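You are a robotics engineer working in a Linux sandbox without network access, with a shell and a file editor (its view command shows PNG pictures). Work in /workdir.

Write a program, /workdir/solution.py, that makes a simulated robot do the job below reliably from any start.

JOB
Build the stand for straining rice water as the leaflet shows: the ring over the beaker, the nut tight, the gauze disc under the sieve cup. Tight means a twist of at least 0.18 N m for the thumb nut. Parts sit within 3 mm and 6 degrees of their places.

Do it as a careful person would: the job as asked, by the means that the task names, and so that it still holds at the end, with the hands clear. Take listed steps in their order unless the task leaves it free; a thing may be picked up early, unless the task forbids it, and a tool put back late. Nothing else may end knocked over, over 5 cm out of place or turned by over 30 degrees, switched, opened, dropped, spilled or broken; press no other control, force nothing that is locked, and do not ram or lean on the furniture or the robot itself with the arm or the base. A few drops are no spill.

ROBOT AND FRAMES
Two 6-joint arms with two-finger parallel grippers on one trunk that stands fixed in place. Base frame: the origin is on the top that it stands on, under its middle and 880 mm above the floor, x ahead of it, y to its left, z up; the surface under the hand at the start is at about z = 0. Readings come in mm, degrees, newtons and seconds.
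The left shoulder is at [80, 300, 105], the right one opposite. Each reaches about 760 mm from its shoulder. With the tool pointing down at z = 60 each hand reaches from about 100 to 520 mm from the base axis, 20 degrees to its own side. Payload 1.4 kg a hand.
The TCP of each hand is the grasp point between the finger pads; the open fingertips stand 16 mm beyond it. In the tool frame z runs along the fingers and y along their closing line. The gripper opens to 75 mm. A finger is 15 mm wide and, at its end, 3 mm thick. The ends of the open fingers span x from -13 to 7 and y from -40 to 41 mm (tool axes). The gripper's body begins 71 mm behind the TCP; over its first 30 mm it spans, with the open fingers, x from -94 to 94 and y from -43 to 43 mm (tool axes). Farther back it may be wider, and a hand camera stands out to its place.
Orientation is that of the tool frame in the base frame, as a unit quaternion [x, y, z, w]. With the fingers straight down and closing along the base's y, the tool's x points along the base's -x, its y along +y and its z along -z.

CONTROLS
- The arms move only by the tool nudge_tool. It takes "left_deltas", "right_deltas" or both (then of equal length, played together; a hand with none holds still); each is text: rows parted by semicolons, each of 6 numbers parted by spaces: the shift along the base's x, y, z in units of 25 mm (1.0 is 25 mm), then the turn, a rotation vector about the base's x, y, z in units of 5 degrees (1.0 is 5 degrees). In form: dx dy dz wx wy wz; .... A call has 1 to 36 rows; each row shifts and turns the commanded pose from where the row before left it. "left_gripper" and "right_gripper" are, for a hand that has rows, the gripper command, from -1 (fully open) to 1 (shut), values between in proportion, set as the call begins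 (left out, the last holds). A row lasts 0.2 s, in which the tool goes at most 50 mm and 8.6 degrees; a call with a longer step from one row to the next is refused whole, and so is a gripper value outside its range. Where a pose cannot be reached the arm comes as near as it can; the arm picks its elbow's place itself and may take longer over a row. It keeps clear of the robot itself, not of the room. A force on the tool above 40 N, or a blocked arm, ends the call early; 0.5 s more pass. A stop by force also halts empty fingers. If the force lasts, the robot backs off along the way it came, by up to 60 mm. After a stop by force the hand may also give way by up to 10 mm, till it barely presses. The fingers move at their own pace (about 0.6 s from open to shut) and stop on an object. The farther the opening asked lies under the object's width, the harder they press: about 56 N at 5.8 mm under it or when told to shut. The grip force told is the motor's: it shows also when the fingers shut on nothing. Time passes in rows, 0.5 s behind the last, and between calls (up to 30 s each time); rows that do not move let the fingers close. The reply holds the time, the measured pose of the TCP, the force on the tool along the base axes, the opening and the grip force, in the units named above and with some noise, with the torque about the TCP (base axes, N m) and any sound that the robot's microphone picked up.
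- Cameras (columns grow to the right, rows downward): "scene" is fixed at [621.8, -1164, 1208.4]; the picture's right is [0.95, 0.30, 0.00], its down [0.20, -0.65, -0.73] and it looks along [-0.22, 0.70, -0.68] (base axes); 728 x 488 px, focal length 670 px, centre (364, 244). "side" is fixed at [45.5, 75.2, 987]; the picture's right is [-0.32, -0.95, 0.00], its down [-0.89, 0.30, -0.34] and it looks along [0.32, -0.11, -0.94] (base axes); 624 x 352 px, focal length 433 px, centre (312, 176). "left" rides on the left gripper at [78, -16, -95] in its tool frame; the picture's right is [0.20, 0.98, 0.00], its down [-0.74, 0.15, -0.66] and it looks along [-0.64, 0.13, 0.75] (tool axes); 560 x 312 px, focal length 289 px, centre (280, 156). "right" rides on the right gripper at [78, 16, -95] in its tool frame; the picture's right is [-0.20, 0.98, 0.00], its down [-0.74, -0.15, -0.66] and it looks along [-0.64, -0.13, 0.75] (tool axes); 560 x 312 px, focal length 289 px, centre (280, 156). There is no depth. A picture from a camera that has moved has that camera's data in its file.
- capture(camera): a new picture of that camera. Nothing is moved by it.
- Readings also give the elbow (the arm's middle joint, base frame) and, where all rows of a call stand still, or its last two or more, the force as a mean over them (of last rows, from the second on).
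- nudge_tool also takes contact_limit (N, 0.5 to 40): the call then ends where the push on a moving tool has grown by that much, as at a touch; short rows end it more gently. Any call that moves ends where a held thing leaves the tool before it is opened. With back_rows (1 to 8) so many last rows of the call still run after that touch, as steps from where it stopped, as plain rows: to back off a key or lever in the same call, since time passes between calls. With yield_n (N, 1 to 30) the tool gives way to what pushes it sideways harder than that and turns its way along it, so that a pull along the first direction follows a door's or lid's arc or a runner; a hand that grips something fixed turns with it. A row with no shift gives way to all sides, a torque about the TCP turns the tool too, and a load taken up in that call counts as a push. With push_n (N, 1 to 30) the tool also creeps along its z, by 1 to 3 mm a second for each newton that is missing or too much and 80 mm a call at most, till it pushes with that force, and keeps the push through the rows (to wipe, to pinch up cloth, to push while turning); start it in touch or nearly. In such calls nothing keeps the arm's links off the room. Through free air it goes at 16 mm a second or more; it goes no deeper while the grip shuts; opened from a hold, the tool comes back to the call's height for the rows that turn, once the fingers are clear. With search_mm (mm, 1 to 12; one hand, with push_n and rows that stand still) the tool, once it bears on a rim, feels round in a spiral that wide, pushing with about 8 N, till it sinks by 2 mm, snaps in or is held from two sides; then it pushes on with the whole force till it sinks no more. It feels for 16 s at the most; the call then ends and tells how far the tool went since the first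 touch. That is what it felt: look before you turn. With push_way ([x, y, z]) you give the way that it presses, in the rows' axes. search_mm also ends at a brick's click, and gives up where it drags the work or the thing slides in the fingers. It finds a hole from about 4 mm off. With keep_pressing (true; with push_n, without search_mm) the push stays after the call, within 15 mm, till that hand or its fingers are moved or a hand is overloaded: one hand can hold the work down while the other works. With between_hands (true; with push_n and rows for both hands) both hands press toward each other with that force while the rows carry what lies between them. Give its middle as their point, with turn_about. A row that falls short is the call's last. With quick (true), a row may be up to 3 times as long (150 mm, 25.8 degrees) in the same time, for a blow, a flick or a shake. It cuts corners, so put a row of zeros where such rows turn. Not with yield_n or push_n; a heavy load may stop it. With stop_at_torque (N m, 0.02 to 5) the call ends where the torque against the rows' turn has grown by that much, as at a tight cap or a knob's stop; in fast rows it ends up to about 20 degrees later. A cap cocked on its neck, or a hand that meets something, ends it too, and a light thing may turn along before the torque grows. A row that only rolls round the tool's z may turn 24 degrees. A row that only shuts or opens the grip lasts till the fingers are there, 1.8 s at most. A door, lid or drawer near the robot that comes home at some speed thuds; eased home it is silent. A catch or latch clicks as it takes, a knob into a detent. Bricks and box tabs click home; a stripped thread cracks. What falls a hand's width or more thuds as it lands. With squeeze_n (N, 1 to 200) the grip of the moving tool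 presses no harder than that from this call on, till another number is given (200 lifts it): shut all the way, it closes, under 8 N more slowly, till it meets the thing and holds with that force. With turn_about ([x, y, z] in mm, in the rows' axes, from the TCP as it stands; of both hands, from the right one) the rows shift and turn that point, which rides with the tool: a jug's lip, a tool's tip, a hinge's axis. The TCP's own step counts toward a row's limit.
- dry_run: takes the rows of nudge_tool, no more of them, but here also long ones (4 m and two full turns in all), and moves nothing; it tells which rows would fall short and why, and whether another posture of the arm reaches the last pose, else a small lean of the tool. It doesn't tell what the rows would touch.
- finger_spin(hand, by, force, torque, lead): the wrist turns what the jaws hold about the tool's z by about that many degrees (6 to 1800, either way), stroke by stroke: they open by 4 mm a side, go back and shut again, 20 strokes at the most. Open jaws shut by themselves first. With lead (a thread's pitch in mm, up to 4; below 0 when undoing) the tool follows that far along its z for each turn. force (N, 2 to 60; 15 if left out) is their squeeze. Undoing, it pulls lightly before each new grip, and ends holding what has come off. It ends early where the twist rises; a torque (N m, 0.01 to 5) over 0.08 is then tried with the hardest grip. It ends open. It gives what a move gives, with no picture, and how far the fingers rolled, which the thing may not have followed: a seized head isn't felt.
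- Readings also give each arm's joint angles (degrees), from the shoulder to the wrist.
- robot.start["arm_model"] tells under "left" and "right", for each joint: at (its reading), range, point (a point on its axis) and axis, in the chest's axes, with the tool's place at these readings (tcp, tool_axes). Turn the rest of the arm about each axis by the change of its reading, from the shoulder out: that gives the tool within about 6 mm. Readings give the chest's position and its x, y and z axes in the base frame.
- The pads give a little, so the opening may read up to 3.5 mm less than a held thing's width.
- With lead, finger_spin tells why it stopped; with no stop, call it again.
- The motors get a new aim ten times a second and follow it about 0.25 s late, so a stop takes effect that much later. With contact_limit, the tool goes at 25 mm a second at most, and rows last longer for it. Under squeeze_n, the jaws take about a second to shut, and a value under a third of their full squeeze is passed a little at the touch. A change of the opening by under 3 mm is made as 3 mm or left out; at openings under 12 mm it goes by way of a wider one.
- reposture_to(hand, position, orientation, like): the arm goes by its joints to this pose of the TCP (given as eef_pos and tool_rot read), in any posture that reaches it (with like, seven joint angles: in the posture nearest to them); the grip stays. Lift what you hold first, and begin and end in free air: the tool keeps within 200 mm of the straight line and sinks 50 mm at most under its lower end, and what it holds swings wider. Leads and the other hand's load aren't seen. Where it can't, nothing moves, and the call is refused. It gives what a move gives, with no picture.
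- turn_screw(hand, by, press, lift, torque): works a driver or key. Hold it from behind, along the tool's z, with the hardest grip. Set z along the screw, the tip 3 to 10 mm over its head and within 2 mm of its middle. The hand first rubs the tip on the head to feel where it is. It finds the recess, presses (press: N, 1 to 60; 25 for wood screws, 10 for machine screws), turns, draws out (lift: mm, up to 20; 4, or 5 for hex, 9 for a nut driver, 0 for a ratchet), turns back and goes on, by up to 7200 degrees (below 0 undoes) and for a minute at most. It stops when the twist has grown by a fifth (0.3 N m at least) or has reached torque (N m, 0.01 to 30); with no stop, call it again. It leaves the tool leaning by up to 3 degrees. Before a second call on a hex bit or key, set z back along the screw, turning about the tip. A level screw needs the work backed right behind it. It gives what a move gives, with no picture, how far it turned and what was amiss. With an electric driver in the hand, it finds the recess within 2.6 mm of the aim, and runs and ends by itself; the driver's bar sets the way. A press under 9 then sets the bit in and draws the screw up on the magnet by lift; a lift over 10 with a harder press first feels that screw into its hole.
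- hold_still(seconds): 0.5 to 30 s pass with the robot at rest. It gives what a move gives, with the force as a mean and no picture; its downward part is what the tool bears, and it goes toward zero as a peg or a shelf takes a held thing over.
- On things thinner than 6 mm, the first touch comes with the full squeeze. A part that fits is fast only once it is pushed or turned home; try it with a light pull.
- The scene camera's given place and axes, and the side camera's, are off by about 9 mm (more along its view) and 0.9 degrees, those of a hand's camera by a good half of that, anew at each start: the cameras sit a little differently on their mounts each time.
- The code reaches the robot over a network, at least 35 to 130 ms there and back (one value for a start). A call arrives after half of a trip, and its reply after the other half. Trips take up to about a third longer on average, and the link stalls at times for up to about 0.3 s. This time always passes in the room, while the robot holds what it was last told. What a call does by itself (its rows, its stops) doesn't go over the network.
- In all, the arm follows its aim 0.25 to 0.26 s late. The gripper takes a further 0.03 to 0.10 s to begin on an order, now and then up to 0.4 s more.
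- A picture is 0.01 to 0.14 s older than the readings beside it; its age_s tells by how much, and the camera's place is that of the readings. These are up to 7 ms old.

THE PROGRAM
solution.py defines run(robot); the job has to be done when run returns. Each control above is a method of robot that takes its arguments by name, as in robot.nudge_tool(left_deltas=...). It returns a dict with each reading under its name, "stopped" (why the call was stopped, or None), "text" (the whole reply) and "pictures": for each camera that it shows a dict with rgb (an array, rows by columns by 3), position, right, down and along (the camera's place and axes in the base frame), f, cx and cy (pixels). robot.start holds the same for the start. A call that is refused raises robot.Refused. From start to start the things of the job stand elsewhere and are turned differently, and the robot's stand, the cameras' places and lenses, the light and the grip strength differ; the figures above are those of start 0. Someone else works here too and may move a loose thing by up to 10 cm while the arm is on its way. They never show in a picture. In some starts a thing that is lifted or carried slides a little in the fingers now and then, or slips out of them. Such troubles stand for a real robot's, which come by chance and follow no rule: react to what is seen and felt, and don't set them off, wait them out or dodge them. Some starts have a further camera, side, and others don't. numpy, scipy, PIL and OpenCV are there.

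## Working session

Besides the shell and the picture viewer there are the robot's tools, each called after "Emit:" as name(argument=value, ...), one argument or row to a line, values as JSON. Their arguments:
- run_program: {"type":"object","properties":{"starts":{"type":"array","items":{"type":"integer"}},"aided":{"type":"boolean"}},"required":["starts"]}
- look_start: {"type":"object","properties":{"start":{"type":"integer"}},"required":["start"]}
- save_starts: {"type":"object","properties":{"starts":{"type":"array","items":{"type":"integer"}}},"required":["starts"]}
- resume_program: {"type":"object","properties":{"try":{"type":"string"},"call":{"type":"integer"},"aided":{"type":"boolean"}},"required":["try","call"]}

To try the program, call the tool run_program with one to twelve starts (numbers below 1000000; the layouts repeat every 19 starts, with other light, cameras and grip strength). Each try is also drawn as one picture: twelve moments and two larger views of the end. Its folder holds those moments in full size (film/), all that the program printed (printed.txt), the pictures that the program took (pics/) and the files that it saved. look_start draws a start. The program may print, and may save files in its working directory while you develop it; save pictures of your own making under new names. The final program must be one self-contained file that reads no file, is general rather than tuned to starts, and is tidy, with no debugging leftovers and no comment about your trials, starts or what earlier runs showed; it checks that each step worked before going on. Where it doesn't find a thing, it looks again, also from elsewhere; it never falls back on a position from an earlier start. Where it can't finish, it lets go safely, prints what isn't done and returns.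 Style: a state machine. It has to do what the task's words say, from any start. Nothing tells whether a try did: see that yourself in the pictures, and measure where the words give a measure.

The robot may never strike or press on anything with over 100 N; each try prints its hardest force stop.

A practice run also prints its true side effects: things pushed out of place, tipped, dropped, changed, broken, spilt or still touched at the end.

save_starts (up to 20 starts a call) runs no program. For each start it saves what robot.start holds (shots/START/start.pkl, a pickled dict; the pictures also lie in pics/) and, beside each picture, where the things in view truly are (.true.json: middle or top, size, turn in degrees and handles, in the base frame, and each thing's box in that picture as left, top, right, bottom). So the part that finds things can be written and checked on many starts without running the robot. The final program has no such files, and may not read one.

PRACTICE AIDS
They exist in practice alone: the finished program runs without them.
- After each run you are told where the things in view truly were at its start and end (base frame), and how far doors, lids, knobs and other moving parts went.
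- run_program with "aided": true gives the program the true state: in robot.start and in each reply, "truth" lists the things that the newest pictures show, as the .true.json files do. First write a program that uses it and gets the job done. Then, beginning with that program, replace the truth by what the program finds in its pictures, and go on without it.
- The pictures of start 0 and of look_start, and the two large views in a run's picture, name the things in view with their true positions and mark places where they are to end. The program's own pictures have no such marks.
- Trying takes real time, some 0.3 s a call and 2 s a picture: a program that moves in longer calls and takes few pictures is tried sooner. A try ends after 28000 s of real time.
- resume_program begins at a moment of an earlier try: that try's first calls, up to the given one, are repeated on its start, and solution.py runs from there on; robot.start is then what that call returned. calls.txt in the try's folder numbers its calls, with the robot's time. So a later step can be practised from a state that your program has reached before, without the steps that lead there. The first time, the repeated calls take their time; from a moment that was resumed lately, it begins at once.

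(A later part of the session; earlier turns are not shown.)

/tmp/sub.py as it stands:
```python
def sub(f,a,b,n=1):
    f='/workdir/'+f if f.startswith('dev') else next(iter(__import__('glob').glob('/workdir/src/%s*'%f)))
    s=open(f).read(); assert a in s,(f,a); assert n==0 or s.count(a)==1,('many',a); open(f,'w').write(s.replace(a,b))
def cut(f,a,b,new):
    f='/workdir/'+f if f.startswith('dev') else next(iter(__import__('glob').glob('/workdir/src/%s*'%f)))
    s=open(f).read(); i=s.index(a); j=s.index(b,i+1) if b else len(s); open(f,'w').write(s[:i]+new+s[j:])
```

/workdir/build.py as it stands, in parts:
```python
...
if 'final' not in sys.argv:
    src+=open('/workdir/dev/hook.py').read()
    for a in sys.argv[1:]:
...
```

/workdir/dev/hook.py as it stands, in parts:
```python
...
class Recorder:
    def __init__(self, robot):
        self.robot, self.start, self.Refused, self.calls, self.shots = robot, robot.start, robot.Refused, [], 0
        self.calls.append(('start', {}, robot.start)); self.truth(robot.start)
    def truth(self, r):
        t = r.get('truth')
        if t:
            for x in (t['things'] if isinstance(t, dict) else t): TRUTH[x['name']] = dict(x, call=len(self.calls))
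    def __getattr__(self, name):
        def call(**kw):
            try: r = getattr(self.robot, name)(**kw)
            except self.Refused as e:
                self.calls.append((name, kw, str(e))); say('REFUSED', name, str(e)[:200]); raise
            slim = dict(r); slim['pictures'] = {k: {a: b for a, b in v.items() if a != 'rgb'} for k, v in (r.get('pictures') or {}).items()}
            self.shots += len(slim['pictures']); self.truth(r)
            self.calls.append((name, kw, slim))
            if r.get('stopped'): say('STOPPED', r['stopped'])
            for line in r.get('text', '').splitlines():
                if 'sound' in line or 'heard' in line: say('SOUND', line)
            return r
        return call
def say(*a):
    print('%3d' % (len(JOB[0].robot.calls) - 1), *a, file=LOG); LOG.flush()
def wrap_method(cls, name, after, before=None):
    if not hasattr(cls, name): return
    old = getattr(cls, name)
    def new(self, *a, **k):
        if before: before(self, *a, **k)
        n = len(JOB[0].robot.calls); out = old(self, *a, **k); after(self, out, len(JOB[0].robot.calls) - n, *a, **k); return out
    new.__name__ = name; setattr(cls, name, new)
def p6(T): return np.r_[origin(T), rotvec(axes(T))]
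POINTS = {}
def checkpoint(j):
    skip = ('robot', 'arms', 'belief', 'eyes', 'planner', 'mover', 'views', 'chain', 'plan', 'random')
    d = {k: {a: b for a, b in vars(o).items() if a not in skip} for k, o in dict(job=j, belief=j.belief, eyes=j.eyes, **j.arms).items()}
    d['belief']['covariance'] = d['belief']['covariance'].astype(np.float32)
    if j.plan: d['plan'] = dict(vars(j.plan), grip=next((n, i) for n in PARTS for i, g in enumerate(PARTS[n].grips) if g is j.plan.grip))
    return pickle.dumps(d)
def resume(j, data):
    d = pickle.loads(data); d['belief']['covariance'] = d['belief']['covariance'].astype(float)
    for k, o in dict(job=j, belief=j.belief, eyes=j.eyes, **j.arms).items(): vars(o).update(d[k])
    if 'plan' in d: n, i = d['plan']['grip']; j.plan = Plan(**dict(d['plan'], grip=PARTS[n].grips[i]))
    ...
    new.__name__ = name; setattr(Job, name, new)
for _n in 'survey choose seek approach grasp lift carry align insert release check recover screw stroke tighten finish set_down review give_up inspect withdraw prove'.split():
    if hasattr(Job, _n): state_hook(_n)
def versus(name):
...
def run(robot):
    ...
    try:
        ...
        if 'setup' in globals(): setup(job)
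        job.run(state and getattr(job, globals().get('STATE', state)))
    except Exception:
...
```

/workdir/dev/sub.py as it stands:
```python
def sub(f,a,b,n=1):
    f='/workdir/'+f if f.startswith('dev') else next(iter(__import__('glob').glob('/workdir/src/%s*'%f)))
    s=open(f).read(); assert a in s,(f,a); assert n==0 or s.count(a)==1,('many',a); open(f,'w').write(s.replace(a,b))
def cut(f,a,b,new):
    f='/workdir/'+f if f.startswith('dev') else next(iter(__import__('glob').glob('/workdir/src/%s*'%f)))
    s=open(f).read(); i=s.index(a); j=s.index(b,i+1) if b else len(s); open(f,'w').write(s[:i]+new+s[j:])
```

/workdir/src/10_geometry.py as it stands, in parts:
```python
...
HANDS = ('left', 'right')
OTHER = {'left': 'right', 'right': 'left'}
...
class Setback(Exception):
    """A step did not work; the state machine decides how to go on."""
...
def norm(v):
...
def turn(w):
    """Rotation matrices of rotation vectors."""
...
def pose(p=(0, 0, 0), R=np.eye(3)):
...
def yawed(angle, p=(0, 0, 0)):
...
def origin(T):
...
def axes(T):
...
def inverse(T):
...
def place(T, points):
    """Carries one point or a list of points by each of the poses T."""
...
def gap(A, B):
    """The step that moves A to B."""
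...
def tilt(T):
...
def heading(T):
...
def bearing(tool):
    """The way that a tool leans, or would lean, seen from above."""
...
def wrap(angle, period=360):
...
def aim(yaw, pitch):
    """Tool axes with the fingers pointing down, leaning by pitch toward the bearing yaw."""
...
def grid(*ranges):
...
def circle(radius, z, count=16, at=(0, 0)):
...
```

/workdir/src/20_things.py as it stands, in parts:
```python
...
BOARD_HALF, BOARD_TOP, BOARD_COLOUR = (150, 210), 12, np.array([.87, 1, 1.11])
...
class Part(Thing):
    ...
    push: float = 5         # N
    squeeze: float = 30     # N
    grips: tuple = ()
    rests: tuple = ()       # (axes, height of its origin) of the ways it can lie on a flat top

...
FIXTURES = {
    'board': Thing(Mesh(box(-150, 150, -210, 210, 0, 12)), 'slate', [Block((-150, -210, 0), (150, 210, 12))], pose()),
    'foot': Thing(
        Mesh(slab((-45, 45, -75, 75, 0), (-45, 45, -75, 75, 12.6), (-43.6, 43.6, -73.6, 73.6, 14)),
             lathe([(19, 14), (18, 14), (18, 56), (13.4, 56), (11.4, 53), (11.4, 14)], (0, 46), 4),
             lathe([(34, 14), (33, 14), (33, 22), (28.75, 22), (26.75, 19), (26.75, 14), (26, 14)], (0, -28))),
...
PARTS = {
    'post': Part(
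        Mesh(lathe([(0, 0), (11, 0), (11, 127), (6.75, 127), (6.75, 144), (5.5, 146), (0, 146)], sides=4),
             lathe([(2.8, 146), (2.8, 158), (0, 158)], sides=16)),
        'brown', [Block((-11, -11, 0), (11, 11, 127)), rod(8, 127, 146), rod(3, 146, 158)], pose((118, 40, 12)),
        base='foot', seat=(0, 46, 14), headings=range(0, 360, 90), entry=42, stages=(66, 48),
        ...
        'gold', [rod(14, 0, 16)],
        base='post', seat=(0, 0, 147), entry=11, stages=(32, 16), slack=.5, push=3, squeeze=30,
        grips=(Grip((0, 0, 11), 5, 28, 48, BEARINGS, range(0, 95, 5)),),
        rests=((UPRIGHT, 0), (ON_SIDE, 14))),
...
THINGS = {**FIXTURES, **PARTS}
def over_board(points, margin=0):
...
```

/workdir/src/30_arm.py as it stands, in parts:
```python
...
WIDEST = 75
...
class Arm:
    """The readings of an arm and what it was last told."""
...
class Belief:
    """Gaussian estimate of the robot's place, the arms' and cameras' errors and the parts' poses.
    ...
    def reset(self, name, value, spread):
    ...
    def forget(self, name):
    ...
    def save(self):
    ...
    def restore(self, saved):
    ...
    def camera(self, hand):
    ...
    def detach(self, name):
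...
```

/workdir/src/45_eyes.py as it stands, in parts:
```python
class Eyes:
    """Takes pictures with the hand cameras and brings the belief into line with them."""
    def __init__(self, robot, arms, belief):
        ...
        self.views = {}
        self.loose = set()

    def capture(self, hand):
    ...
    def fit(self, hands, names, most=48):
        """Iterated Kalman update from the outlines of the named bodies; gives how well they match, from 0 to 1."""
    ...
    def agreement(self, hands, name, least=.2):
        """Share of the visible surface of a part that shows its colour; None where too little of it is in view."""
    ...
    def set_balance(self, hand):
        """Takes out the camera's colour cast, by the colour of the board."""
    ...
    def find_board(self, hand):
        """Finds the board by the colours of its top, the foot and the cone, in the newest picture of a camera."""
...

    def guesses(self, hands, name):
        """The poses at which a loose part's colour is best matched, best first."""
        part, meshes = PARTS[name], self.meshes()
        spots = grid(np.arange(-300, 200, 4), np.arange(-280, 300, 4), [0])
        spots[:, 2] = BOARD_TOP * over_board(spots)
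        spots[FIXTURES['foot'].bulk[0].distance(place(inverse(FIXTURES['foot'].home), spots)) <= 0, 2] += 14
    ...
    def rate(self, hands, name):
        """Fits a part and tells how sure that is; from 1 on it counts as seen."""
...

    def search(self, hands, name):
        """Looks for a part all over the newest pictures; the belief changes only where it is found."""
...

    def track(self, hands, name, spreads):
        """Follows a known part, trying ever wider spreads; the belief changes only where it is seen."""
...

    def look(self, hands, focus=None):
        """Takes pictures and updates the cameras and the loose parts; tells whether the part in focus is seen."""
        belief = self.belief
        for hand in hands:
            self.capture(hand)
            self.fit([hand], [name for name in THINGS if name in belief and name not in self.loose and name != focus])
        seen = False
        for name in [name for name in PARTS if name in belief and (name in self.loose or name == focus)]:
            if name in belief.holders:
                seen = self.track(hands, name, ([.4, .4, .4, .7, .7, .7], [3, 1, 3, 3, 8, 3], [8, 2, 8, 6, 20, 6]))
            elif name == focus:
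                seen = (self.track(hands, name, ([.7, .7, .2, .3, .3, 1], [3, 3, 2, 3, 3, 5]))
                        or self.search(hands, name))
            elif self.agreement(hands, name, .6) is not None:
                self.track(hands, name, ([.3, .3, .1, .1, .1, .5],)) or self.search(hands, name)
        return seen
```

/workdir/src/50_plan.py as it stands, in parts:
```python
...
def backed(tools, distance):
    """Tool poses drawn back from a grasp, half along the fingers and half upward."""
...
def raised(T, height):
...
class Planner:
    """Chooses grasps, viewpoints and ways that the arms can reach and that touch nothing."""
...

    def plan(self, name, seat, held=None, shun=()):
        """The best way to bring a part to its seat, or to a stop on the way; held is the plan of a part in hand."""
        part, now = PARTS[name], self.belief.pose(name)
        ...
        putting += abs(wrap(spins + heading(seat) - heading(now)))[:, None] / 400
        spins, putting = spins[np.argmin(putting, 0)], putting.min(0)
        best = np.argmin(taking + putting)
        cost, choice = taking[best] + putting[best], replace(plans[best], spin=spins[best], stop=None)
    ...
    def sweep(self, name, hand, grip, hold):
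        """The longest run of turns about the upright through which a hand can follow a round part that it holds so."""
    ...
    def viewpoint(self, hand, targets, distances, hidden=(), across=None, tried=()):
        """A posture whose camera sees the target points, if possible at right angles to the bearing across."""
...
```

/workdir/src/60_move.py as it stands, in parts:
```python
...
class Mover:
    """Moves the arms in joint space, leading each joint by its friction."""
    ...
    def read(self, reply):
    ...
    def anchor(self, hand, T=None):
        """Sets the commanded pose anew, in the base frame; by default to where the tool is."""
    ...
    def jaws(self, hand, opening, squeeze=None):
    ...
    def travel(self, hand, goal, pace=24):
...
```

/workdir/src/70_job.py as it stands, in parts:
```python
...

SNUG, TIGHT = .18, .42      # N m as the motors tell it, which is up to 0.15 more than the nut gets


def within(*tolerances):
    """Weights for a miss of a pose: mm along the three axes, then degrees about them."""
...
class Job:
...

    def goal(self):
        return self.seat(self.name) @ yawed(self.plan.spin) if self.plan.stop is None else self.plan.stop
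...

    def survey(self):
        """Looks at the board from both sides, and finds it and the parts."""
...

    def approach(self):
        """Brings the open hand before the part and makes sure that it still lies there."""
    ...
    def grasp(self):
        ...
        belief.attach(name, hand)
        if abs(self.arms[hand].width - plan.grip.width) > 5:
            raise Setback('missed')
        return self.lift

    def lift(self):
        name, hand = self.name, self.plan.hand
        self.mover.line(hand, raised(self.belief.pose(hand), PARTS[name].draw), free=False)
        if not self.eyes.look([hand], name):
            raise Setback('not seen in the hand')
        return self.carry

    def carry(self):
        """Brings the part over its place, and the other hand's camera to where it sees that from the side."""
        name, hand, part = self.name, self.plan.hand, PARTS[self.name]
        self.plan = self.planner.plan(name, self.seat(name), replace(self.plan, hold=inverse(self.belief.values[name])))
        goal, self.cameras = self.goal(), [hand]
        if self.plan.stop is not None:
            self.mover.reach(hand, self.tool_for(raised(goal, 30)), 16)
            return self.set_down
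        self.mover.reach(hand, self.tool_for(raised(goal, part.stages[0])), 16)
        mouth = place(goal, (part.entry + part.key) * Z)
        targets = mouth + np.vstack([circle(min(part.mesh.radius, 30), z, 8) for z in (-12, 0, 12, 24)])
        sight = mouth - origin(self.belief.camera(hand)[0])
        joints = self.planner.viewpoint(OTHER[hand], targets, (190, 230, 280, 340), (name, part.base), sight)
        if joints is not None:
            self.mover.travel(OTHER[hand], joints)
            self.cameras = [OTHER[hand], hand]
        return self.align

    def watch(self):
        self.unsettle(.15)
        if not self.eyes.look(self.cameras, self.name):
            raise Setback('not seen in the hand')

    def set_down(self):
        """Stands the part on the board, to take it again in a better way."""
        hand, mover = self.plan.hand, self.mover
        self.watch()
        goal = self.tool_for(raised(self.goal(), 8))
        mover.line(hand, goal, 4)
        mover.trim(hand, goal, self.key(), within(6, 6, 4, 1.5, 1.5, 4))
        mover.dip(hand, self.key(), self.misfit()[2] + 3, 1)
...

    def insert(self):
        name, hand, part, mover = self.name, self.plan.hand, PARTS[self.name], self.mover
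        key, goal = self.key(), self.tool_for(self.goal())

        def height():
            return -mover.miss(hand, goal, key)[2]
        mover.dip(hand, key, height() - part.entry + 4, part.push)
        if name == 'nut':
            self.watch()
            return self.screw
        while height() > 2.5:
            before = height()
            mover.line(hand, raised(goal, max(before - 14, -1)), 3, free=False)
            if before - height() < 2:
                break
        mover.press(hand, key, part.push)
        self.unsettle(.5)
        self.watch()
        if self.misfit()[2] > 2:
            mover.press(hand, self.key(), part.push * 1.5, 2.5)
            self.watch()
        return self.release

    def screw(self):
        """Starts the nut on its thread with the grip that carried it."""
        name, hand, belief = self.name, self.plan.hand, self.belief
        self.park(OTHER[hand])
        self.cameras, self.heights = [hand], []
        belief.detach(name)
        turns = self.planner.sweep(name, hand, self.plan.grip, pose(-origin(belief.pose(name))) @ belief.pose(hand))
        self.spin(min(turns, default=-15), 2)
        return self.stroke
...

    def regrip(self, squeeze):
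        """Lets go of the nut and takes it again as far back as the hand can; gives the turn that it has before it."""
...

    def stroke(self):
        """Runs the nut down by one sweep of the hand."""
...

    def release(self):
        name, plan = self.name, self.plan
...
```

View /workdir/v/a.png

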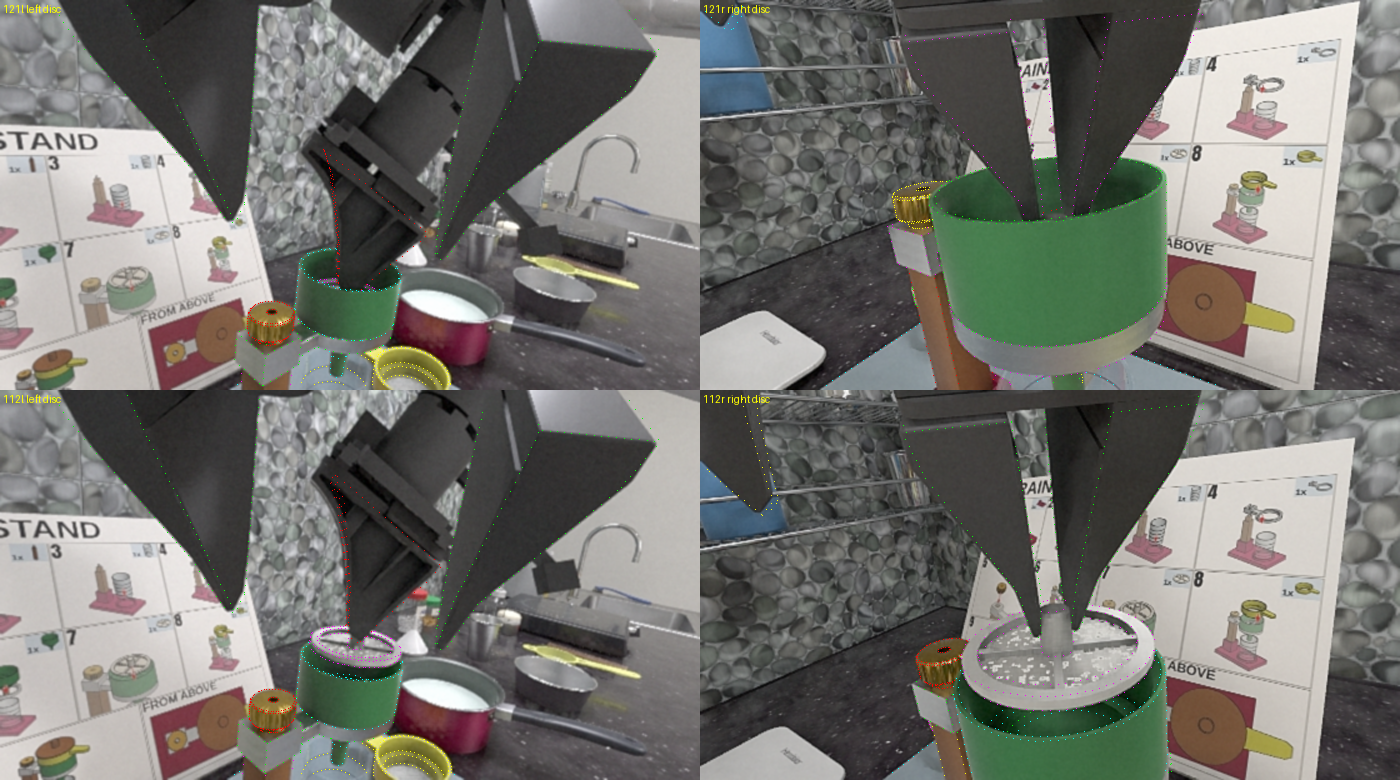

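```bash
cd /workdir && python3 - <<'E'
exec(open('/workdir/dev/sub.py').read())
# ---- things
sub('20',"    squeeze: float = 30     # N\n","    squeeze: float = 30     # N\n    threaded: bool = False\n")
sub('20',"slack=.5, push=3, squeeze=30,\n","slack=.5, push=3, squeeze=30, threaded=True,\n")
# ---- eyes
cut('45','    def search(self','    def track(self','''    def search(self, hands, name, near=None, hints=()):
        """Looks for a part all over the newest pictures, or near a point; the belief changes only where it is found."""
        part, belief = PARTS[name], self.belief
        before = best = belief.save()
        top = 1 if near is None else 1.25
        trials = [(T, [3, 3, 6, 6, 6, 8], 1.2) for T in hints]
        trials += [(part.home, [1.5, 1.5, .5, 1, 1, 3], 1.3)] * (part.home is not None)
        for T in self.guesses(hands, name, near):
            trials.append((T, [4, 4, .4, .4, .4, 8], 1))
            middle = place(T, part.mesh.centre)
            if over_board(middle, part.mesh.radius) and not over_board(middle, -15):
                outward = np.sign(middle) * np.eye(3)[np.argmax(abs(middle[:2]) - BOARD_HALF)]
                leaning = pose((*origin(T)[:2], BOARD_TOP), turn(15 * np.cross(Z, outward)) @ axes(T))
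                trials.append((leaning, [6, 6, 5, 8, 8, 8], .9))
        for T, spread, favour in trials:
            belief.restore(before)
            belief.reset(name, T, spread)
            rating = self.rate(hands, name)
            if rating > 1 and rating * favour > top:
                top, best = rating * favour, belief.save()
        belief.restore(best)
        return best is not before

''')
sub('45','def guesses(self, hands, name):','def guesses(self, hands, name, near):')
sub('45','''        spots = grid(np.arange(-300, 200, 4), np.arange(-280, 300, 4), [0])
''','''        spots = grid(np.arange(-300, 180, 4), np.arange(-280, 300, 4), [0])
        spots = spots if near is None else spots[norm(spots[:, :2] - near[:2]) < 130]
''')
cut('45','    def look(self',None,'''    def look(self, hands, focus=None):
        """Takes pictures and updates the cameras and the loose parts.

        Tells whether the part in focus is seen, or None if its place is hidden.
        """
        belief = self.belief
        for hand in hands:
            self.capture(hand)
            self.fit([hand], [name for name in THINGS if name in belief and name not in self.loose and name != focus])
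        for name in PARTS:
            if name in belief and name in self.loose and name != focus and self.agreement(hands, name, .6) is not None:
                if not self.track(hands, name, ([.3, .3, .1, .1, .1, .5], [2, 2, .5, 1, 1, 3])):
                    self.search(hands, name, origin(belief.pose(name)))
        if focus not in belief or self.agreement(hands, focus) is None:
            return None
        if focus in belief.holders:
            return self.track(hands, focus, ([.4, .4, .4, .7, .7, .7], [3, 1, 3, 3, 8, 3], [8, 2, 8, 6, 20, 6]))
        return self.track(hands, focus, ([.7, .7, .2, .3, .3, 1], [3, 3, 2, 3, 3, 5])) or self.search(hands, focus)
''')
# ---- planner
sub('50','''    def plan(self, name, seat, held=None, shun=()):
        """The best way to bring a part to its seat, or to a stop on the way; held is the plan of a part in hand."""''',
'''    def plan(self, name, seat, held=None, shun=(), aside=False):
        """The best way to bring a part to its seat, or to a stop on the way or aside.

        Held is the plan of a part that is in hand; shun lists holds that have failed.
        """''')
sub('50','''        spins, putting = spins[np.argmin(putting, 0)], putting.min(0)
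''','''        spins, putting = spins[np.argmin(putting, 0)], putting.min(0) + (np.inf if aside else 0)
''')
# ---- job
cut('70','    def __init__(self, robot)','    def goal(self)','''    def __init__(self, robot):
        self.robot = robot
        self.arms = {hand: Arm(hand, robot.start) for hand in HANDS}
        self.belief = Belief(self.arms, robot.start)
        self.eyes = Eyes(robot, self.arms, self.belief)
        self.planner = Planner(self.arms, self.belief, self.eyes)
        self.mover = Mover(robot, self.arms, self.belief, self.planner)
        self.todo, self.plan, self.cameras = list(PARTS), None, HANDS
        self.setbacks, self.failed_holds, self.nut_heights = 0, [], []

    def run(self, state):
        while state:
            try:
                state = state()
            except (Setback, self.robot.Refused) as trouble:
                print(f'{self.name}: {trouble}')
                self.setbacks += 1
                state = self.recover if self.setbacks <= PATIENCE + 2 else self.abandon

    # ------------------------------------------------------------------------------------------------ helpers

    @property
    def name(self):
        """The part in turn."""
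        return self.todo[0] if self.todo else 'stand'

    def seat(self, name):
        """Where a part belongs, on the thing under it as that stands now."""
        part = PARTS[name]
        seat = self.belief.pose(part.base) @ pose(part.seat)
        square = part.base in FIXTURES or len(PARTS[part.base].headings) > 0
        return seat @ yawed(wrap(heading(seat), 90) * square - heading(seat))

    def faults(self, name):
        """By how much a part is off its place: sideways and in height in mm, in lean and in turn in degrees."""
        T = inverse(self.seat(name)) @ self.belief.pose(name)
        turned = min((abs(wrap(heading(T) - way)) for way in PARTS[name].headings), default=0)
        return np.array([norm(place(T, PARTS[name].mesh.centre[2] * Z)[:2]), abs(T[2, 3]), tilt(T), turned])

''')
sub('70',"SNUG, TIGHT = .18, .42      # N m as the motors tell it, which is up to 0.15 more than the nut gets\n",
"""SNUG, TIGHT = .18, .42      # N m as the motors tell it, which is up to 0.15 more than the nut gets
LIMITS = (2.8, 2.5, 5, 5)   # for the faults of a part on its place
PATIENCE = 7                # setbacks with one part before it is given up
""")
sub('45',"        self.loose = set()\n","        self.loose = set(PARTS)\n")
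cut('70','    def survey(self)','    def approach(self)','''    def gripping(self):
        width = self.plan.grip.width
        return max(width - 5, .5) < self.arms[self.plan.hand].width < width + 5

    def over_place(self):
        """Whether the part in turn is on or over its place."""
        T = inverse(self.seat(self.name)) @ self.belief.pose(self.name)
        return norm(T[:2, 3]) < 12 and T[2, 3] > -6 and tilt(T) < 25

    def watch(self):
        """Makes sure that the part is still in the hand, and finds how it lies there."""
        self.unsettle(.15)
        if not self.gripping() or self.eyes.look(self.cameras, self.name) is False:
            raise Setback('not seen in the hand')

    def views(self, targets, count):
        """Moves the cameras to one view of the target points after another, and yields the hand for each."""
        tried = []
        for hand in (HANDS if targets[:, 1].mean() > 0 else HANDS[::-1]) * count:
            joints = self.planner.viewpoint(hand, targets, (190, 240, 290), [self.name], tried=tried)
            if joints is not None:
                self.park(OTHER[hand])
                self.mover.travel(hand, joints)
                tried.append(origin(self.belief.camera(hand)[0]))
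                yield hand

    # ------------------------------------------------------------------------------------------------- states

    def survey(self):
        """Looks at the board from both sides, and finds it and the parts."""
        belief, eyes = self.belief, self.eyes
        for place_x, place_y, yaw, pitch in ((235, 215, 36, 12), (200, 230, 40, 20), (260, 260, 55, 15)):
            for hand, side in zip(HANDS, (1, -1)):
                self.mover.anchor(hand, pose((place_x, place_y * side, 175), aim(-yaw * side, pitch)))
            for hand in HANDS:
                eyes.capture(hand)
            first = next((hand for hand in HANDS if eyes.find_board(hand)), None)
            if first:
                break
        else:
            print('the parts board is not found')
            return self.report
        eyes.fit([OTHER[first]], list(FIXTURES), 70)
        for hand in HANDS:
            eyes.set_balance(hand)
            eyes.fit([hand], [hand])
        for name in PARTS:
            eyes.search(HANDS, name)
        return self.choose

    def choose(self):
        """Decides how the part in turn is taken and put."""
        name = self.name
        if name not in self.belief:
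            return self.seek
        if PARTS[name].threaded and self.nut_heights and self.over_place():
            self.mover.reach(self.plan.hand, backed(self.nut_start()[0], 20))
            return self.stroke
        if self.over_place() and (self.faults(name) < LIMITS).all() and not PARTS[name].threaded:
            return self.advance
        self.plan = self.planner.plan(name, self.seat(name), shun=self.failed_holds)
        return self.approach

    def seek(self):
        """Looks for the part in turn at one spot after another."""
        name, seat = self.name, self.seat(self.name)
        spots = [(-110, 140), (40, 160), (-110, -140), (100, -100), (-220, 110), (-220, -100), (-40, 0), (110, 60)]
        spots = [np.r_[spot, 20] for spot in spots] + [origin(seat) + PARTS[name].entry * Z]
        if self.plan:
            spots.sort(key=lambda spot: norm(spot[:2] - origin(self.belief.pose(self.plan.hand))[:2]))
        for spot in spots:
            for hand in self.views(circle(50, 0, 12) + spot, 1):
                self.eyes.look([hand])
                if self.eyes.search([hand], name, hints=[seat]):
                    return self.choose
        self.setbacks += PATIENCE // 2
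        raise Setback('not found')

''')
sub('70','''        if abs(self.arms[hand].width - plan.grip.width) > 5:
            raise Setback('missed')
        return self.lift
''','''        if not self.gripping():
            self.failed_holds.append(plan.hold)
            raise Setback('missed')
        return self.lift
''')
cut('70','    def lift(self)','    def set_down(self)','''    def lift(self):
        name, hand, part = self.name, self.plan.hand, PARTS[self.name]
        height = origin(self.belief.pose(name))[2]
        rise = origin(self.seat(name))[2] + part.stages[0] - height if self.over_place() else part.draw * (height < 90)
        self.mover.line(hand, raised(self.belief.pose(hand), max(rise, 0)), free=False)
        self.cameras = [hand]
        self.watch()
        return self.carry

    def carry(self):
        """Brings the part over its place, and the other hand's camera to where it sees that from the side."""
        name, hand, part = self.name, self.plan.hand, PARTS[self.name]
        held = replace(self.plan, hold=inverse(self.belief.values[name]))
        self.plan = self.planner.plan(name, self.seat(name), held, aside=self.setbacks > PATIENCE)
        self.park(OTHER[hand])
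        goal = self.goal()
        if self.plan.stop is not None:
            self.mover.reach(hand, self.tool_for(raised(goal, 30)), 16)
            return self.set_down
        self.mover.reach(hand, self.tool_for(raised(goal, part.stages[0])), 16)
        mouth = place(goal, (part.entry + part.key) * Z)
        targets = mouth + np.vstack([circle(min(part.mesh.radius, 30), z, 8) for z in (-12, 0, 12, 24)])
        sight = mouth - origin(self.belief.camera(hand)[0])
        joints = self.planner.viewpoint(OTHER[hand], targets, (190, 230, 280, 340), (name, part.base), sight)
        if joints is not None:
            self.mover.travel(OTHER[hand], joints)
            self.cameras = [OTHER[hand], hand]
        return self.align

''')
sub('70','''            self.watch()
            key, arc''','''            self.watch()
            if (norm(gap(self.plan.hold, inverse(self.belief.values[self.name])).reshape(2, 3)) > 7).any():
                raise Setback('slid in the fingers')
            key, arc''')
cut('70','    def insert(self)','    def screw(self)','''    def insert(self):
        """Lowers the part into its guide and presses it home."""
        hand, part, mover = self.plan.hand, PARTS[self.name], self.mover
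        key, goal = self.key(), self.tool_for(self.goal())

        def height():
            return -mover.miss(hand, goal, key)[2]
        mover.dip(hand, key, height() - part.entry + 4, part.push)
        if part.threaded:
            self.watch()
            if norm(self.misfit()[:2]) > 2.5 or self.misfit()[2] > part.entry + 1:
                raise Setback('not on the stud')
            return self.screw
        if height() > part.entry - 2:
            mover.press(hand, key, part.push, 2)
        while 2.5 < height() < part.entry - 1:
            before = height()
            mover.line(hand, raised(goal, max(before - 14, -1)), 3, free=False)
            if before - height() < 2:
                break
        mover.press(hand, key, part.push)
        self.unsettle(.5)
        self.watch()
        if self.misfit()[2] > 2:
            mover.press(hand, self.key(), part.push * 1.5, 2.5)
            self.watch()
        if self.misfit()[2] > part.entry / 2:
            raise Setback('does not go in')
        return self.release

''')
sub('70',"self.cameras, self.heights = [hand], []","self.cameras, self.nut_heights = [hand], [self.misfit()[2]]")
cut('70','    def regrip(self','    def stroke(self)','''    def nut_start(self):
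        """The tool pose from which the hand can turn the nut farthest, and the bearing at which that turn ends."""
        hold = self.plan.grip.hold(0, 45)
        turns = self.planner.sweep(self.name, self.plan.hand, self.plan.grip, hold)
        if len(turns) < 5:
            raise Setback('no room to turn it')
        return yawed(turns[-1], origin(self.belief.pose(self.name))) @ hold, turns[0]

    def regrip(self, squeeze):
        """Lets go of the nut and takes it again as far back as the hand can; gives the turn that it has before it."""
        name, hand, belief, mover = self.name, self.plan.hand, self.belief, self.mover
        (start, end), centre = self.nut_start(), origin(belief.pose(name))
        mover.jaws(hand, self.plan.grip.opening)
        mover.swing(hand, centre, bearing(start) - bearing(belief.pose(hand)), raised(start, 2), 12)
        belief.reset(name, raised(self.seat(name), self.misfit()[2]), [.4, .4, .7, 1, 1, 0])
        if not self.eyes.look([hand], name) or norm(self.misfit()[:2]) > 4:
            raise Setback('not seen on the stud')
        self.nut_heights.append(self.misfit()[2])
        if len(self.nut_heights) > 10 and self.nut_heights[-11] - self.nut_heights[-1] < 1:
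            raise Setback('does not run down the thread')
        start = pose(origin(belief.pose(name)) - centre) @ start
        mover.trim(hand, start, (0, 0, 10), within(1.3, 1.3, 1.7, 3, 3, 4), 6)
        mover.jaws(hand, 0, squeeze)
        if not self.gripping():
            raise Setback('missed on the stud')
        return end - bearing(belief.pose(hand))

''')
cut('70','    def release(self)',None,'''    def let_go(self):
        """Opens the fingers and draws the hand back."""
        hand, mover = self.plan.hand, self.mover
        if self.name in self.belief.holders:
            self.belief.detach(self.name)
        mover.jaws(hand, self.plan.grip.opening)
        mover.line(hand, backed(self.belief.pose(hand), 35), free=False)
        mover.jaws(hand, WIDEST)

    def release(self):
        self.let_go()
        return self.check if self.setbacks <= PATIENCE else self.withdraw

    def check(self):
        """Sees whether the part has stayed where it was put."""
        name, part = self.name, PARTS[self.name]
        self.unsettle(.5)
        targets = place(self.belief.pose(name), part.mesh.samples[:24])
        if not (self.eyes.look(self.cameras, name) or any(self.eyes.look([hand], name) for hand in self.views(targets, 2))):
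            self.belief.forget(name)
            raise Setback('not seen where it was put')
        if self.plan.stop is not None:
            return self.choose
        if (self.faults(name) > LIMITS).any():
            raise Setback('does not sit right')
        return self.advance

    def advance(self):
        """Goes on to the next part."""
        self.eyes.loose.discard(self.todo.pop(0))
        self.setbacks, self.failed_holds, self.plan = 0, [], None
        for hand in HANDS:
            self.park(hand)
        return self.choose if self.todo else self.review

    def recover(self):
        """After a setback, goes on with the part if it is still held, and else frees the hand and looks for it anew."""
        name = self.name
        if name in self.belief.holders:
            if self.gripping() and self.eyes.look([self.plan.hand], name) is not False:
                return self.lift
            if not self.eyes.search([self.plan.hand], name, detach=True):
                self.belief.forget(name)
        if self.plan and self.arms[self.plan.hand].width < WIDEST - 5:
            self.let_go()
        return self.choose if self.todo and self.setbacks <= PATIENCE else self.withdraw

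    def review(self):
        """Looks the finished stand over, with the hands off it."""
        self.unsettle(.7)
        for hand in self.views(place(self.belief.pose('post'), grid((-40, 40), (-40, 40), (0, 100, 200))), 1):
            self.eyes.look([hand])
        for name in PARTS:
            if (self.faults(name) > LIMITS).any():
                print(f'the {name} has shifted on its place')
        return self.withdraw

    def withdraw(self):
        for hand in HANDS:
            self.park(hand)
        return self.report

    def abandon(self):
        """The last resort: lowers a hand that holds something till it touches, lets go and lifts the hands."""
        for hand in HANDS:
            deltas, gripper = hand + '_deltas', hand + '_gripper'
            if hand in self.belief.holders.values():
                self.robot.nudge_tool(**{deltas: '; '.join(['0 0 -.3 0 0 0'] * 36)}, contact_limit=8)
            self.robot.nudge_tool(**{deltas: '0 0 0 0 0 0', gripper: -1})
            self.robot.nudge_tool(**{deltas: '; '.join(['0 0 .5 0 0 0'] * 6)})
        return self.report

    def report(self):
        print('Not done: ' + ', '.join(self.todo) if self.todo else 'The stand is built.')


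def run(robot):
    job = Job(robot)
    job.run(job.survey)
''')
sub('70','''            if not self.eyes.search([self.plan.hand], name, detach=True):
                self.belief.forget(name)
''','''            self.belief.forget(name)
''')
sub('dev/hook.py',"job.run(state and getattr(job, globals().get('STATE', state)))","job.run(getattr(job, globals().get('STATE', state)) if state else job.survey)")
sub('dev/hook.py',"inspect withdraw prove","advance withdraw abandon report")
open('/workdir/dev/hook.py','a').write('''
_adv = Job.advance
def advance(self):
    say('DONE', self.name, self.faults(self.name), versus(self.name)); return _adv(self)
Job.advance = advance
''')
E
python3 build.py from=017:112
```

```text
resume /workdir/runs/017_start25 112 insert
1975 lines
```

Emit:
resume_program(
  try="017_start25",
  call=426,
  aided=true,
)

```text
start 25: the program ran to its end; ended at 1076 s after 147 calls; force stops 0; side effects: none; picture: runs/018_start25/film.png
truly, at the start (base frame, mm): square post middle [503.0, 35.0, 91.0], turned -90.0 degrees; measuring beaker middle [260.0, 138.0, 55.0], turned 158.0 degrees; ring arm middle [285.0, -5.0, 30.0], turned -90.0 degrees; filter cone middle [490.0, 150.0, 60.0], turned -90.0 degrees; gauze disc middle [386.0, 133.0, 21.0], turned -54.0 degrees; sieve cup middle [415.0, -157.0, 29.0], turned 0.0 degrees; sieve lid middle [285.0, -157.0, 28.0], turned -90.0 degrees; thumb nut middle [524.0, -59.0, 20.0], turned -45.0 degrees; saucepan middle [353.0, -321.0, 42.0], turned -175.0 degrees; kitchen scale middle [290.0, 315.0, 9.0], turned -88.0 degrees; kitchen scale tare button middle [206.0, 257.0, 19.0], slid to -0.0 (shut 0.0, open 2.0); plastic jar middle [455.0, 488.0, 309.0], turned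 -90.0 degrees; steel bowl middle [325.0, -565.0, 26.0], turned -90.0 degrees; stand foot middle [405.0, -5.0, 40.0], turned -90.0 degrees; strainer parts board middle [385.0, -5.0, 35.0], turned -90.0 degrees; strainer leaflet middle [664.0, 85.0, 133.0], turned -92.0 degrees
truly, at the end (base frame, mm): square post middle [406.0, 41.0, 105.0], turned -90.0 degrees; measuring beaker middle [404.0, -33.0, 69.0], turned 156.0 degrees; ring arm middle [405.0, -10.0, 162.0], turned -91.0 degrees; filter cone middle [405.0, -34.0, 152.0], turned -104.0 degrees; gauze disc middle [405.0, -34.0, 174.0], turned -55.0 degrees; sieve cup middle [405.0, -58.0, 203.0], turned -90.0 degrees; sieve lid middle [404.0, -34.0, 229.0], turned -90.0 degrees; thumb nut middle [406.0, 40.0, 181.0], turned -65.0 degrees; kitchen scale tare button middle [206.0, 257.0, 19.0], slid to -0.0 (shut 0.0, open 2.0); kitchen scale middle [290.0, 315.0, 9.0], turned -88.0 degrees; saucepan middle [353.0, -321.0, 42.0], turned -175.0 degrees; plastic jar middle [455.0, 488.0, 309.0], turned -90.0 degrees; steel bowl middle [325.0, -565.0, 26.0], turned -90.0 degrees; strainer parts board middle [385.0, -5.0, 35.0], turned -90.0 degrees; stand foot middle [405.0, -5.0, 40.0], turned -90.0 degrees; steel tumbler middle [485.0, -635.0, 48.0], turned -90.0 degrees
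truly, parts that move: kitchen scale tare button slides from 0 (shut) to 2 (open) mm: -0 at the start, -0 to -0 on the way, -0 at the end
The stand is built.
calls 148 pictures 35 cpu 38
```

```bash
cd /workdir && ./L 018 0 150 200 | grep -v "jaws\|route"
```

```text
 0 == insert ['disc'] t=0.0
 3 dip/press ((10.893097958190083), 1.5) [1.8 -0.1 28.2 -0.5 2 0.2]
 4 line r off [1.6 -0.3 0 0.3 0.3 0.1] F [3 1.7 2.4] w 10.5
 5 line r off [1.5 -0.4 2.5 0.3 -0.2 -0.1] F [2.8 1.6 1.9] w 10.5
 6 line r off [3 0.9 1.6 0.5 -0.5 0] F [0.7 -0.7 4.2] w 10.7
 8 dip/press (1.5,) [4.2 -0.3 0.8 0.6 -0.5 -0.2]
 10 look lr disc None misfit [2.4 1 1.1 0.4 -0.9 0] slip [0.7 0.1 -1.1 -0.7 0.3 0.4] TRUE [21 -29 174] t1 y-55.0 err [1.4 0.2 0.6] t2 | fix=0.51 fix=0.53
 10 == release ['disc'] t=808.8
 12 line r off [2.2 0.7 4 0.7 -0.7 0.3] F [0.4 -0.6 -1.5] w 29.6
 14 == check ['disc'] t=814.8
 16 look lr disc True at [21.3 -28.9 164.9 1.6 -0.7 0] TRUE [21 -29 174] t1 y-55.0 err [0.2 -0.2 -0.1] t2 | fix=0.53 fix=0.54 disc=0.54(1.8)
 16 DONE disc [0.9 0.3 0.9 0] TRUE [21 -29 174] t1 y-55.0 err [0.2 -0.2 -0.1] t2
 16 == advance ['disc'] t=814.8
 18 == choose ['cup'] t=823.9
 18 plan left pitch 30 bearing -45 > -75 STOP [-80 130 12 0 0 -30]
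 18 == approach ['cup'] t=823.9
 21 look l cup True at [8.3 -152.5 12.1 -0.3 -0.1 -0.1] TRUE [30 -152 29] t0 y0.0 err [0.4 -0.4 0.2] t0 | fix=0.61 cup=0.59(1.8)
 21 == grasp ['cup'] t=841.5
 24 line l off [-2.9 1.3 -11.3 1.1 0.7 -0.3] F [0.2 -1.6 1.7] w 26.0
 27 trim True 3 [-1.1 0.5 -3.5 -0.4 -0.6 -0.1]
 28 look l cup True at [8 -152.4 12.1 -0.2 -0.1 -0.2] TRUE [30 -152 29] t0 y0.0 err [0.1 -0.4 0.2] t0 | fix=0.90 cup=0.56(1.7)
 29 line l off [-1.4 -2.1 0.2 -0.2 0 -0.2] F [-2.9 3.7 -1.2] w 26.0
 35 trim False 6 [0.3 -1.8 0.7 0.1 -0.4 0.1]
 36 == lift ['cup'] t=863.3
 37 line l off [0.2 -0.6 -4 0.3 0.2 -0.1] F [-1.5 3.4 -0.9] w 3.4
 38 look l cup True misfit [90.3 -287.6 26.2 0.3 -0.2 29.8] slip [-0.1 0.1 0.9 -0.1 0.9 0.2] TRUE [32 -158 55] t0 y-3.0 err [0.3 0.2 0.2] t0 | fix=0.98 cup=0.56(1.7)
 38 == carry ['cup'] t=865.3
 38 plan left pitch 31 bearing -45 > -75 STOP [-80 130 12 0 0 -30]
 40 == set_down ['cup'] t=889.3
 41 look l cup True misfit [0.1 -0.7 31.9 -0.5 -0.1 0.1] slip [0.1 -0.2 0.3 0.4 -0.1 -0.1] TRUE [-62 118 61] t1 y-32.0 err [1.3 0.5 0] t1 | fix=0.51 lid=0.58(1.7) cup=0.49(1.5)
 42 line l off [-2.6 -2.9 -0.2 0 -0.1 -0.6] F [0.6 0.9 0.8] w 3.4
 42 trim True 0 [-2.5 -3.4 -0.1 0 -0.1 -0.6]
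 46 dip/press ((10.866635623912096), 1) [-5.1 -3.1 0.4 1 1 -1]
 46 == release ['cup'] t=895.9
 49 line l off [-0.9 0.4 -1.4 0 0.3 -0.1] F [-0.5 -0.9 -2.1] w 26.5
 51 == check ['cup'] t=902.5
 52 look l cup True at [-84.2 127.9 11.7 -0.1 -0.1 -33.2] TRUE [-66 116 29] t0 y-33.0 err [0.3 -0.1 -0.2] t0 | fix=0.49 lid=0.58(1.8) cup=0.57(1.7)
 52 == choose ['cup'] t=902.5
 52 plan right pitch 35 bearing 87 > 30 
 52 == approach ['cup'] t=902.5
 55 look r cup True at [-84.5 129.3 12 0.1 0 -33.7] TRUE [-66 116 29] t0 y-33.0 err [-0.1 1 0] t0 | fix=0.73 cup=0.58(1.7)
 55 == grasp ['cup'] t=915.0
 58 line r off [2.9 -2 0.1 0 -0.2 0.2] F [0.7 -0.4 1.6] w 26.0
 62 trim True 4 [2.4 -1.1 0.3 0.2 0 -0.2]
 63 look r cup True at [-84.2 129.4 11.9 0.2 0.1 -33.9] TRUE [-66 116 29] t0 y-33.0 err [0.2 1 -0.1] t0 | fix=0.83 cup=0.57(1.7)
 64 line r off [1.6 -0.6 2.2 0 0.1 -0.2] F [0.8 -0.9 0.5] w 26.0
 67 trim True 3 [0 0.2 0.9 0.5 0.8 1.2]
 68 == lift ['cup'] t=933.5
 69 line r off [0.5 0 0.3 -0.1 0.1 -0.1] F [-0.2 -0.1 -1.1] w 3.4
 70 look r cup True misfit [-105.8 159.8 -149.5 -0.5 -0.2 57.8] slip [0.5 0.4 0.3 0.2 0.6 -0.7] TRUE [-66 119 53] t1 y-31.0 err [-0.5 -0.4 0.4] t1 | fix=0.87 cup=0.60(1.8)
 70 == carry ['cup'] t=935.5
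 70 plan right pitch 36 bearing 87 > 30 
 72 == align ['cup'] t=951.1
 74 look lr cup True misfit [0.8 -1.5 28.5 0.2 1.1 0.3] slip [0.4 0.4 0.5 -0.9 0 0.2] TRUE [20 -54 232] t2 y-89.0 err [1.5 0.7 -0.8] t2 | fix=0.48 fix=0.54 cup=0.57(1.7)
 75 line r off [-0.9 1.8 -1.3 0.3 0.3 0] F [1.8 2.2 3.1] w 3.4
 78 trim True 3 [-0.3 0.5 -0.1 0.3 0.4 -0.2]
 80 look lr cup True misfit [-2.5 1.3 17.1 0.7 0.5 0.4] slip [0.5 0.5 0.5 -1.3 0 0] TRUE [17 -51 220] t2 y-89.0 err [1.1 0.3 -0.5] t2 | fix=0.52 fix=0.55 cup=0.59(1.8)
 84 trim True 4 [-0.3 0.2 1 -0.1 -0.2 0.5]
 86 look lr cup True misfit [-0.3 -1.4 18.1 -0.1 -0.2 0.5] slip [0.5 0.6 0.6 -1.4 0 -0.1] TRUE [19 -54 221] t1 y-89.0 err [0.9 0.9 -0.1] t1 | fix=0.54 fix=0.54 cup=0.59(1.8)
 86 == insert ['cup'] t=962.4
 89 dip/press ((10.11449582150604), 4) [1.2 0.5 7.8 -1.1 0.8 0.6]
 90 line r off [1.1 -0.3 1.4 0.1 -0.1 -0.2] F [2.6 1.9 2.3] w 3.4
 92 dip/press (4,) [0.6 -0.6 -0.8 0.3 -0.1 -0.1]
 94 look lr cup True misfit [0.4 0.1 -0.2 -0.3 -0.1 0.2] slip [0.2 0.5 0.1 -1.2 0.2 -0.4] TRUE [19 -52 203] t1 y-90.0 err [1.6 0 -0.5] t1 | fix=0.51 fix=0.59 cup=0.67(2.0)
 94 == release ['cup'] t=969.9
 96 line r off [0.9 2.4 3.1 0.7 -0.4 -0.1] F [-1.5 -2.2 -3] w 26.5
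 98 == check ['cup'] t=975.8
100 look lr cup True at [20.5 -29.6 185.8 0.8 0.5 -89.4] TRUE [19 -52 203] t1 y-90.0 err [1.7 0 -0.5] t1 | fix=0.53 fix=0.61 cup=0.62(1.9)
100 DONE cup [0.5 0.3 0.2 0.6] TRUE [19 -52 203] t1 y-90.0 err [1.7 0 -0.5] t1
100 == advance ['cup'] t=975.8
102 == choose ['lid'] t=987.0
102 plan right pitch 35 bearing 30 > 31 
102 == approach ['lid'] t=987.0
104 look r lid True at [-100.3 -152 12.3 -0.4 -0.2 0.1] TRUE [-100 -152 28] t0 y-90.0 err [-0.3 0.1 -0.2] t0 | fix=0.49 lid=0.70(2.1)
104 == grasp ['lid'] t=992.1
106 line r off [1.8 1 1.2 0.7 0 0] F [0.2 -0.4 0.7] w 39.7
106 trim True 0 [1.8 1.1 1.2 0.7 0 0]
107 look r lid True at [-100.2 -152.2 12.4 0 -0.2 -0.2] TRUE [-100 -152 28] t0 y-90.0 err [-0.3 -0.2 -0.1] t0 | fix=0.58 lid=0.61(1.8)
108 line r off [0.6 1.4 1.2 0.2 -0.2 0.3] F [-0.3 -0.5 0.8] w 39.7
110 trim True 2 [0.5 0.3 0.9 0.4 0 0.2]
111 == lift ['lid'] t=1002.4
112 line r off [-0.4 0.3 -2.8 0.1 0.4 0.1] F [0.3 0.9 -2.7] w 16.6
113 look r lid True misfit [-121.8 -121.3 -178.2 -0.6 0.2 -0.5] slip [1.1 -0.1 0.3 0.3 -0.1 -0.1] TRUE [-102 -151 49] t0 y-90.0 err [0.6 -0.4 1] t0 | fix=0.53 lid=0.57(1.7)
113 == carry ['lid'] t=1004.4
113 plan right pitch 35 bearing 30 > 31 
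116 == align ['lid'] t=1021.1
118 look lr lid True misfit [0.1 -2.4 29.7 -0.1 -0.1 0.6] slip [0.1 0 -0.1 -0.1 0.1 -0.1] TRUE [20 -33 258] t1 y-89.0 err [0.1 0.3 0.1] t1 | fix=0.51 fix=0.57 lid=0.50(1.5)
119 line r off [-2 -0.1 -1 -0.4 -0.1 0] F [1.3 2.3 2.5] w 16.6
125 trim True 6 [0.5 0.5 -1.1 -0.3 -0.3 0.3]
127 look lr lid True misfit [-1.3 0.3 10.5 -0.1 -0.3 0.4] slip [0.1 0 -0.2 0 0.1 0] TRUE [18 -30 239] t1 y-90.0 err [0.7 0 -0.1] t1 | fix=0.51 fix=0.53 lid=0.54(1.6)
127 == insert ['lid'] t=1030.8
129 dip/press ((7.522447058921443), 4) [-0.6 1.5 0.5 -1 0.8 0.4]
131 dip/press (4,) [-1.3 0.5 -0.4 -1.1 0.9 0.5]
133 look lr lid True misfit [-0.7 1.1 0.1 -0.3 0 0.8] slip [-0.1 0.2 0 -0.4 -0.8 0.1] TRUE [19 -30 228] t1 y-90.0 err [0.3 0.6 0.6] t1 | fix=0.56 fix=0.54 lid=0.60(1.8)
133 == release ['lid'] t=1035.7
135 line r off [2.1 1.3 0.2 0.3 -0.4 0] F [-2 -3.2 -3.1] w 39.5
137 == check ['lid'] t=1041.5
139 look lr lid True at [19.6 -28.7 213 0.8 -0.1 0.6] TRUE [19 -29 229] t1 y-90.0 err [0.6 0 -0.5] t1 | fix=0.56 fix=0.60 lid=0.63(1.9)
139 DONE lid [1.8 0.1 0.2 0] TRUE [19 -29 229] t1 y-90.0 err [0.6 0 -0.5] t1
139 == advance ['lid'] t=1041.5
141 == review [] t=1052.0
143 look l None None | fix=0.57
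146 look r None None | fix=0.56
146 == withdraw [] t=1069.4
147 == report [] t=1075.6
```

View /workdir/runs/018_start25/film.png

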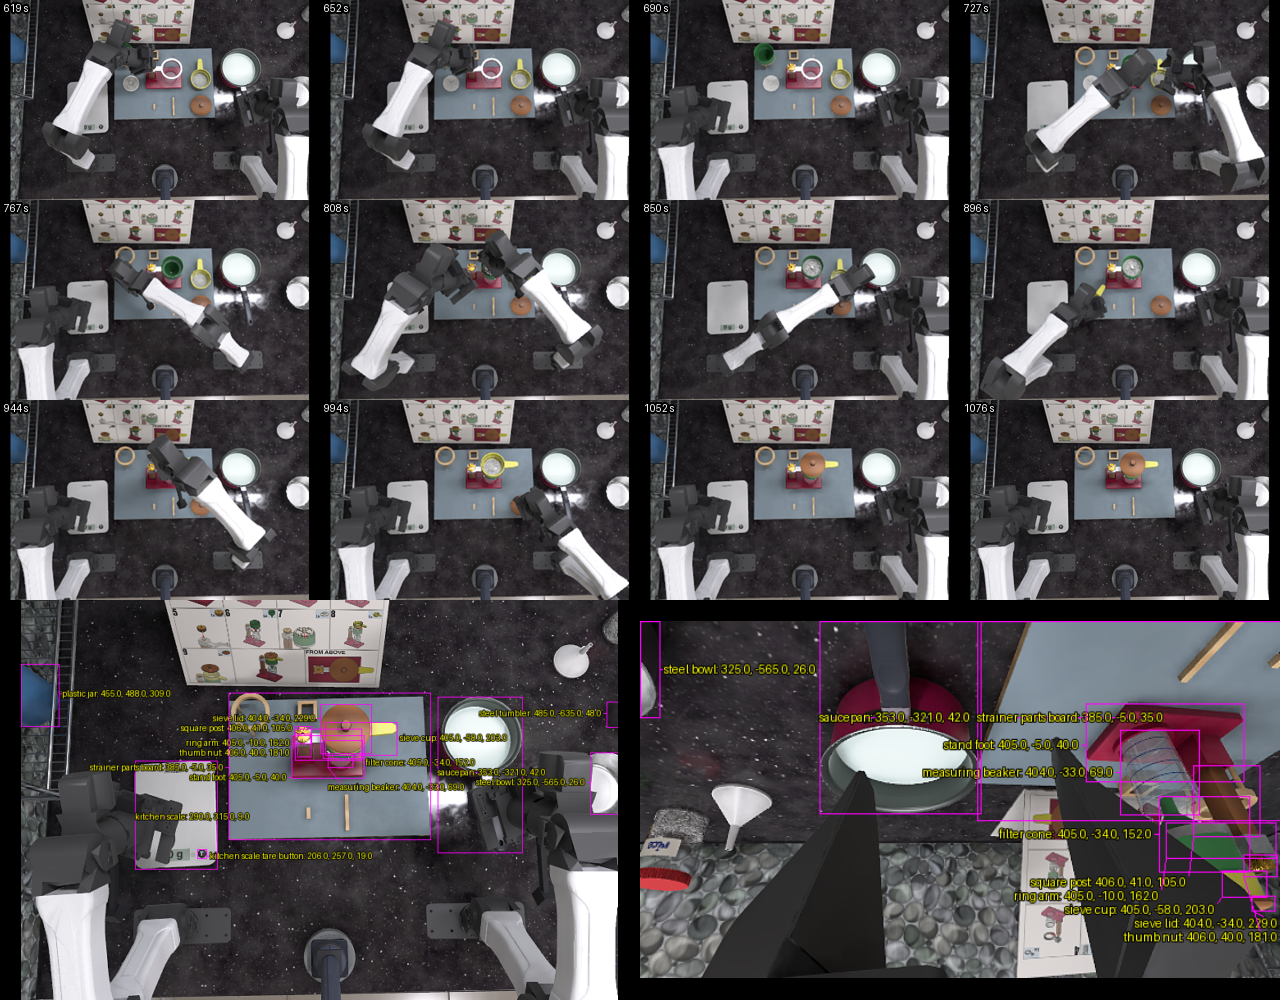

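```bash
cd /workdir && python3 build.py && cat > S <<'E'
#!/usr/bin/env python3
"""S RUN: one-screen digest of each start of a run"""
import glob,sys,re
for d in sorted(glob.glob('/workdir/runs/%s_*'%sys.argv[1])):
    print('#',d.split('/')[-1], ' | '.join(l.strip()[:110] for l in open(d+'/printed.txt')))
    try: lines=open(d+'/log.txt').read().splitlines()
    except: continue
    out=[]
    for l in lines:
        l=re.sub(r' +',' ',l.strip()).replace('[ ','[').replace(' ]',']')
        m=re.match(r'(\d+) DONE (\w+) (\[.*?\])',l)
        if m: out.append('%s %s%s'%(m[1],m[2],m[3].replace('. ',' ').replace('.]',']')))
        elif re.match(r'\d+ == (recover|seek|set_down|abandon)',l): out.append(l.split(' [')[0].replace('== ','').upper())
        elif 'SOUND' in l or 'REFUSED' in l or ('STOPPED' in l and 'torque grew' not in l): out.append(l[:120])
    print('  ','; '.join(out))
E
chmod +x S
```

```text
1973 lines
```

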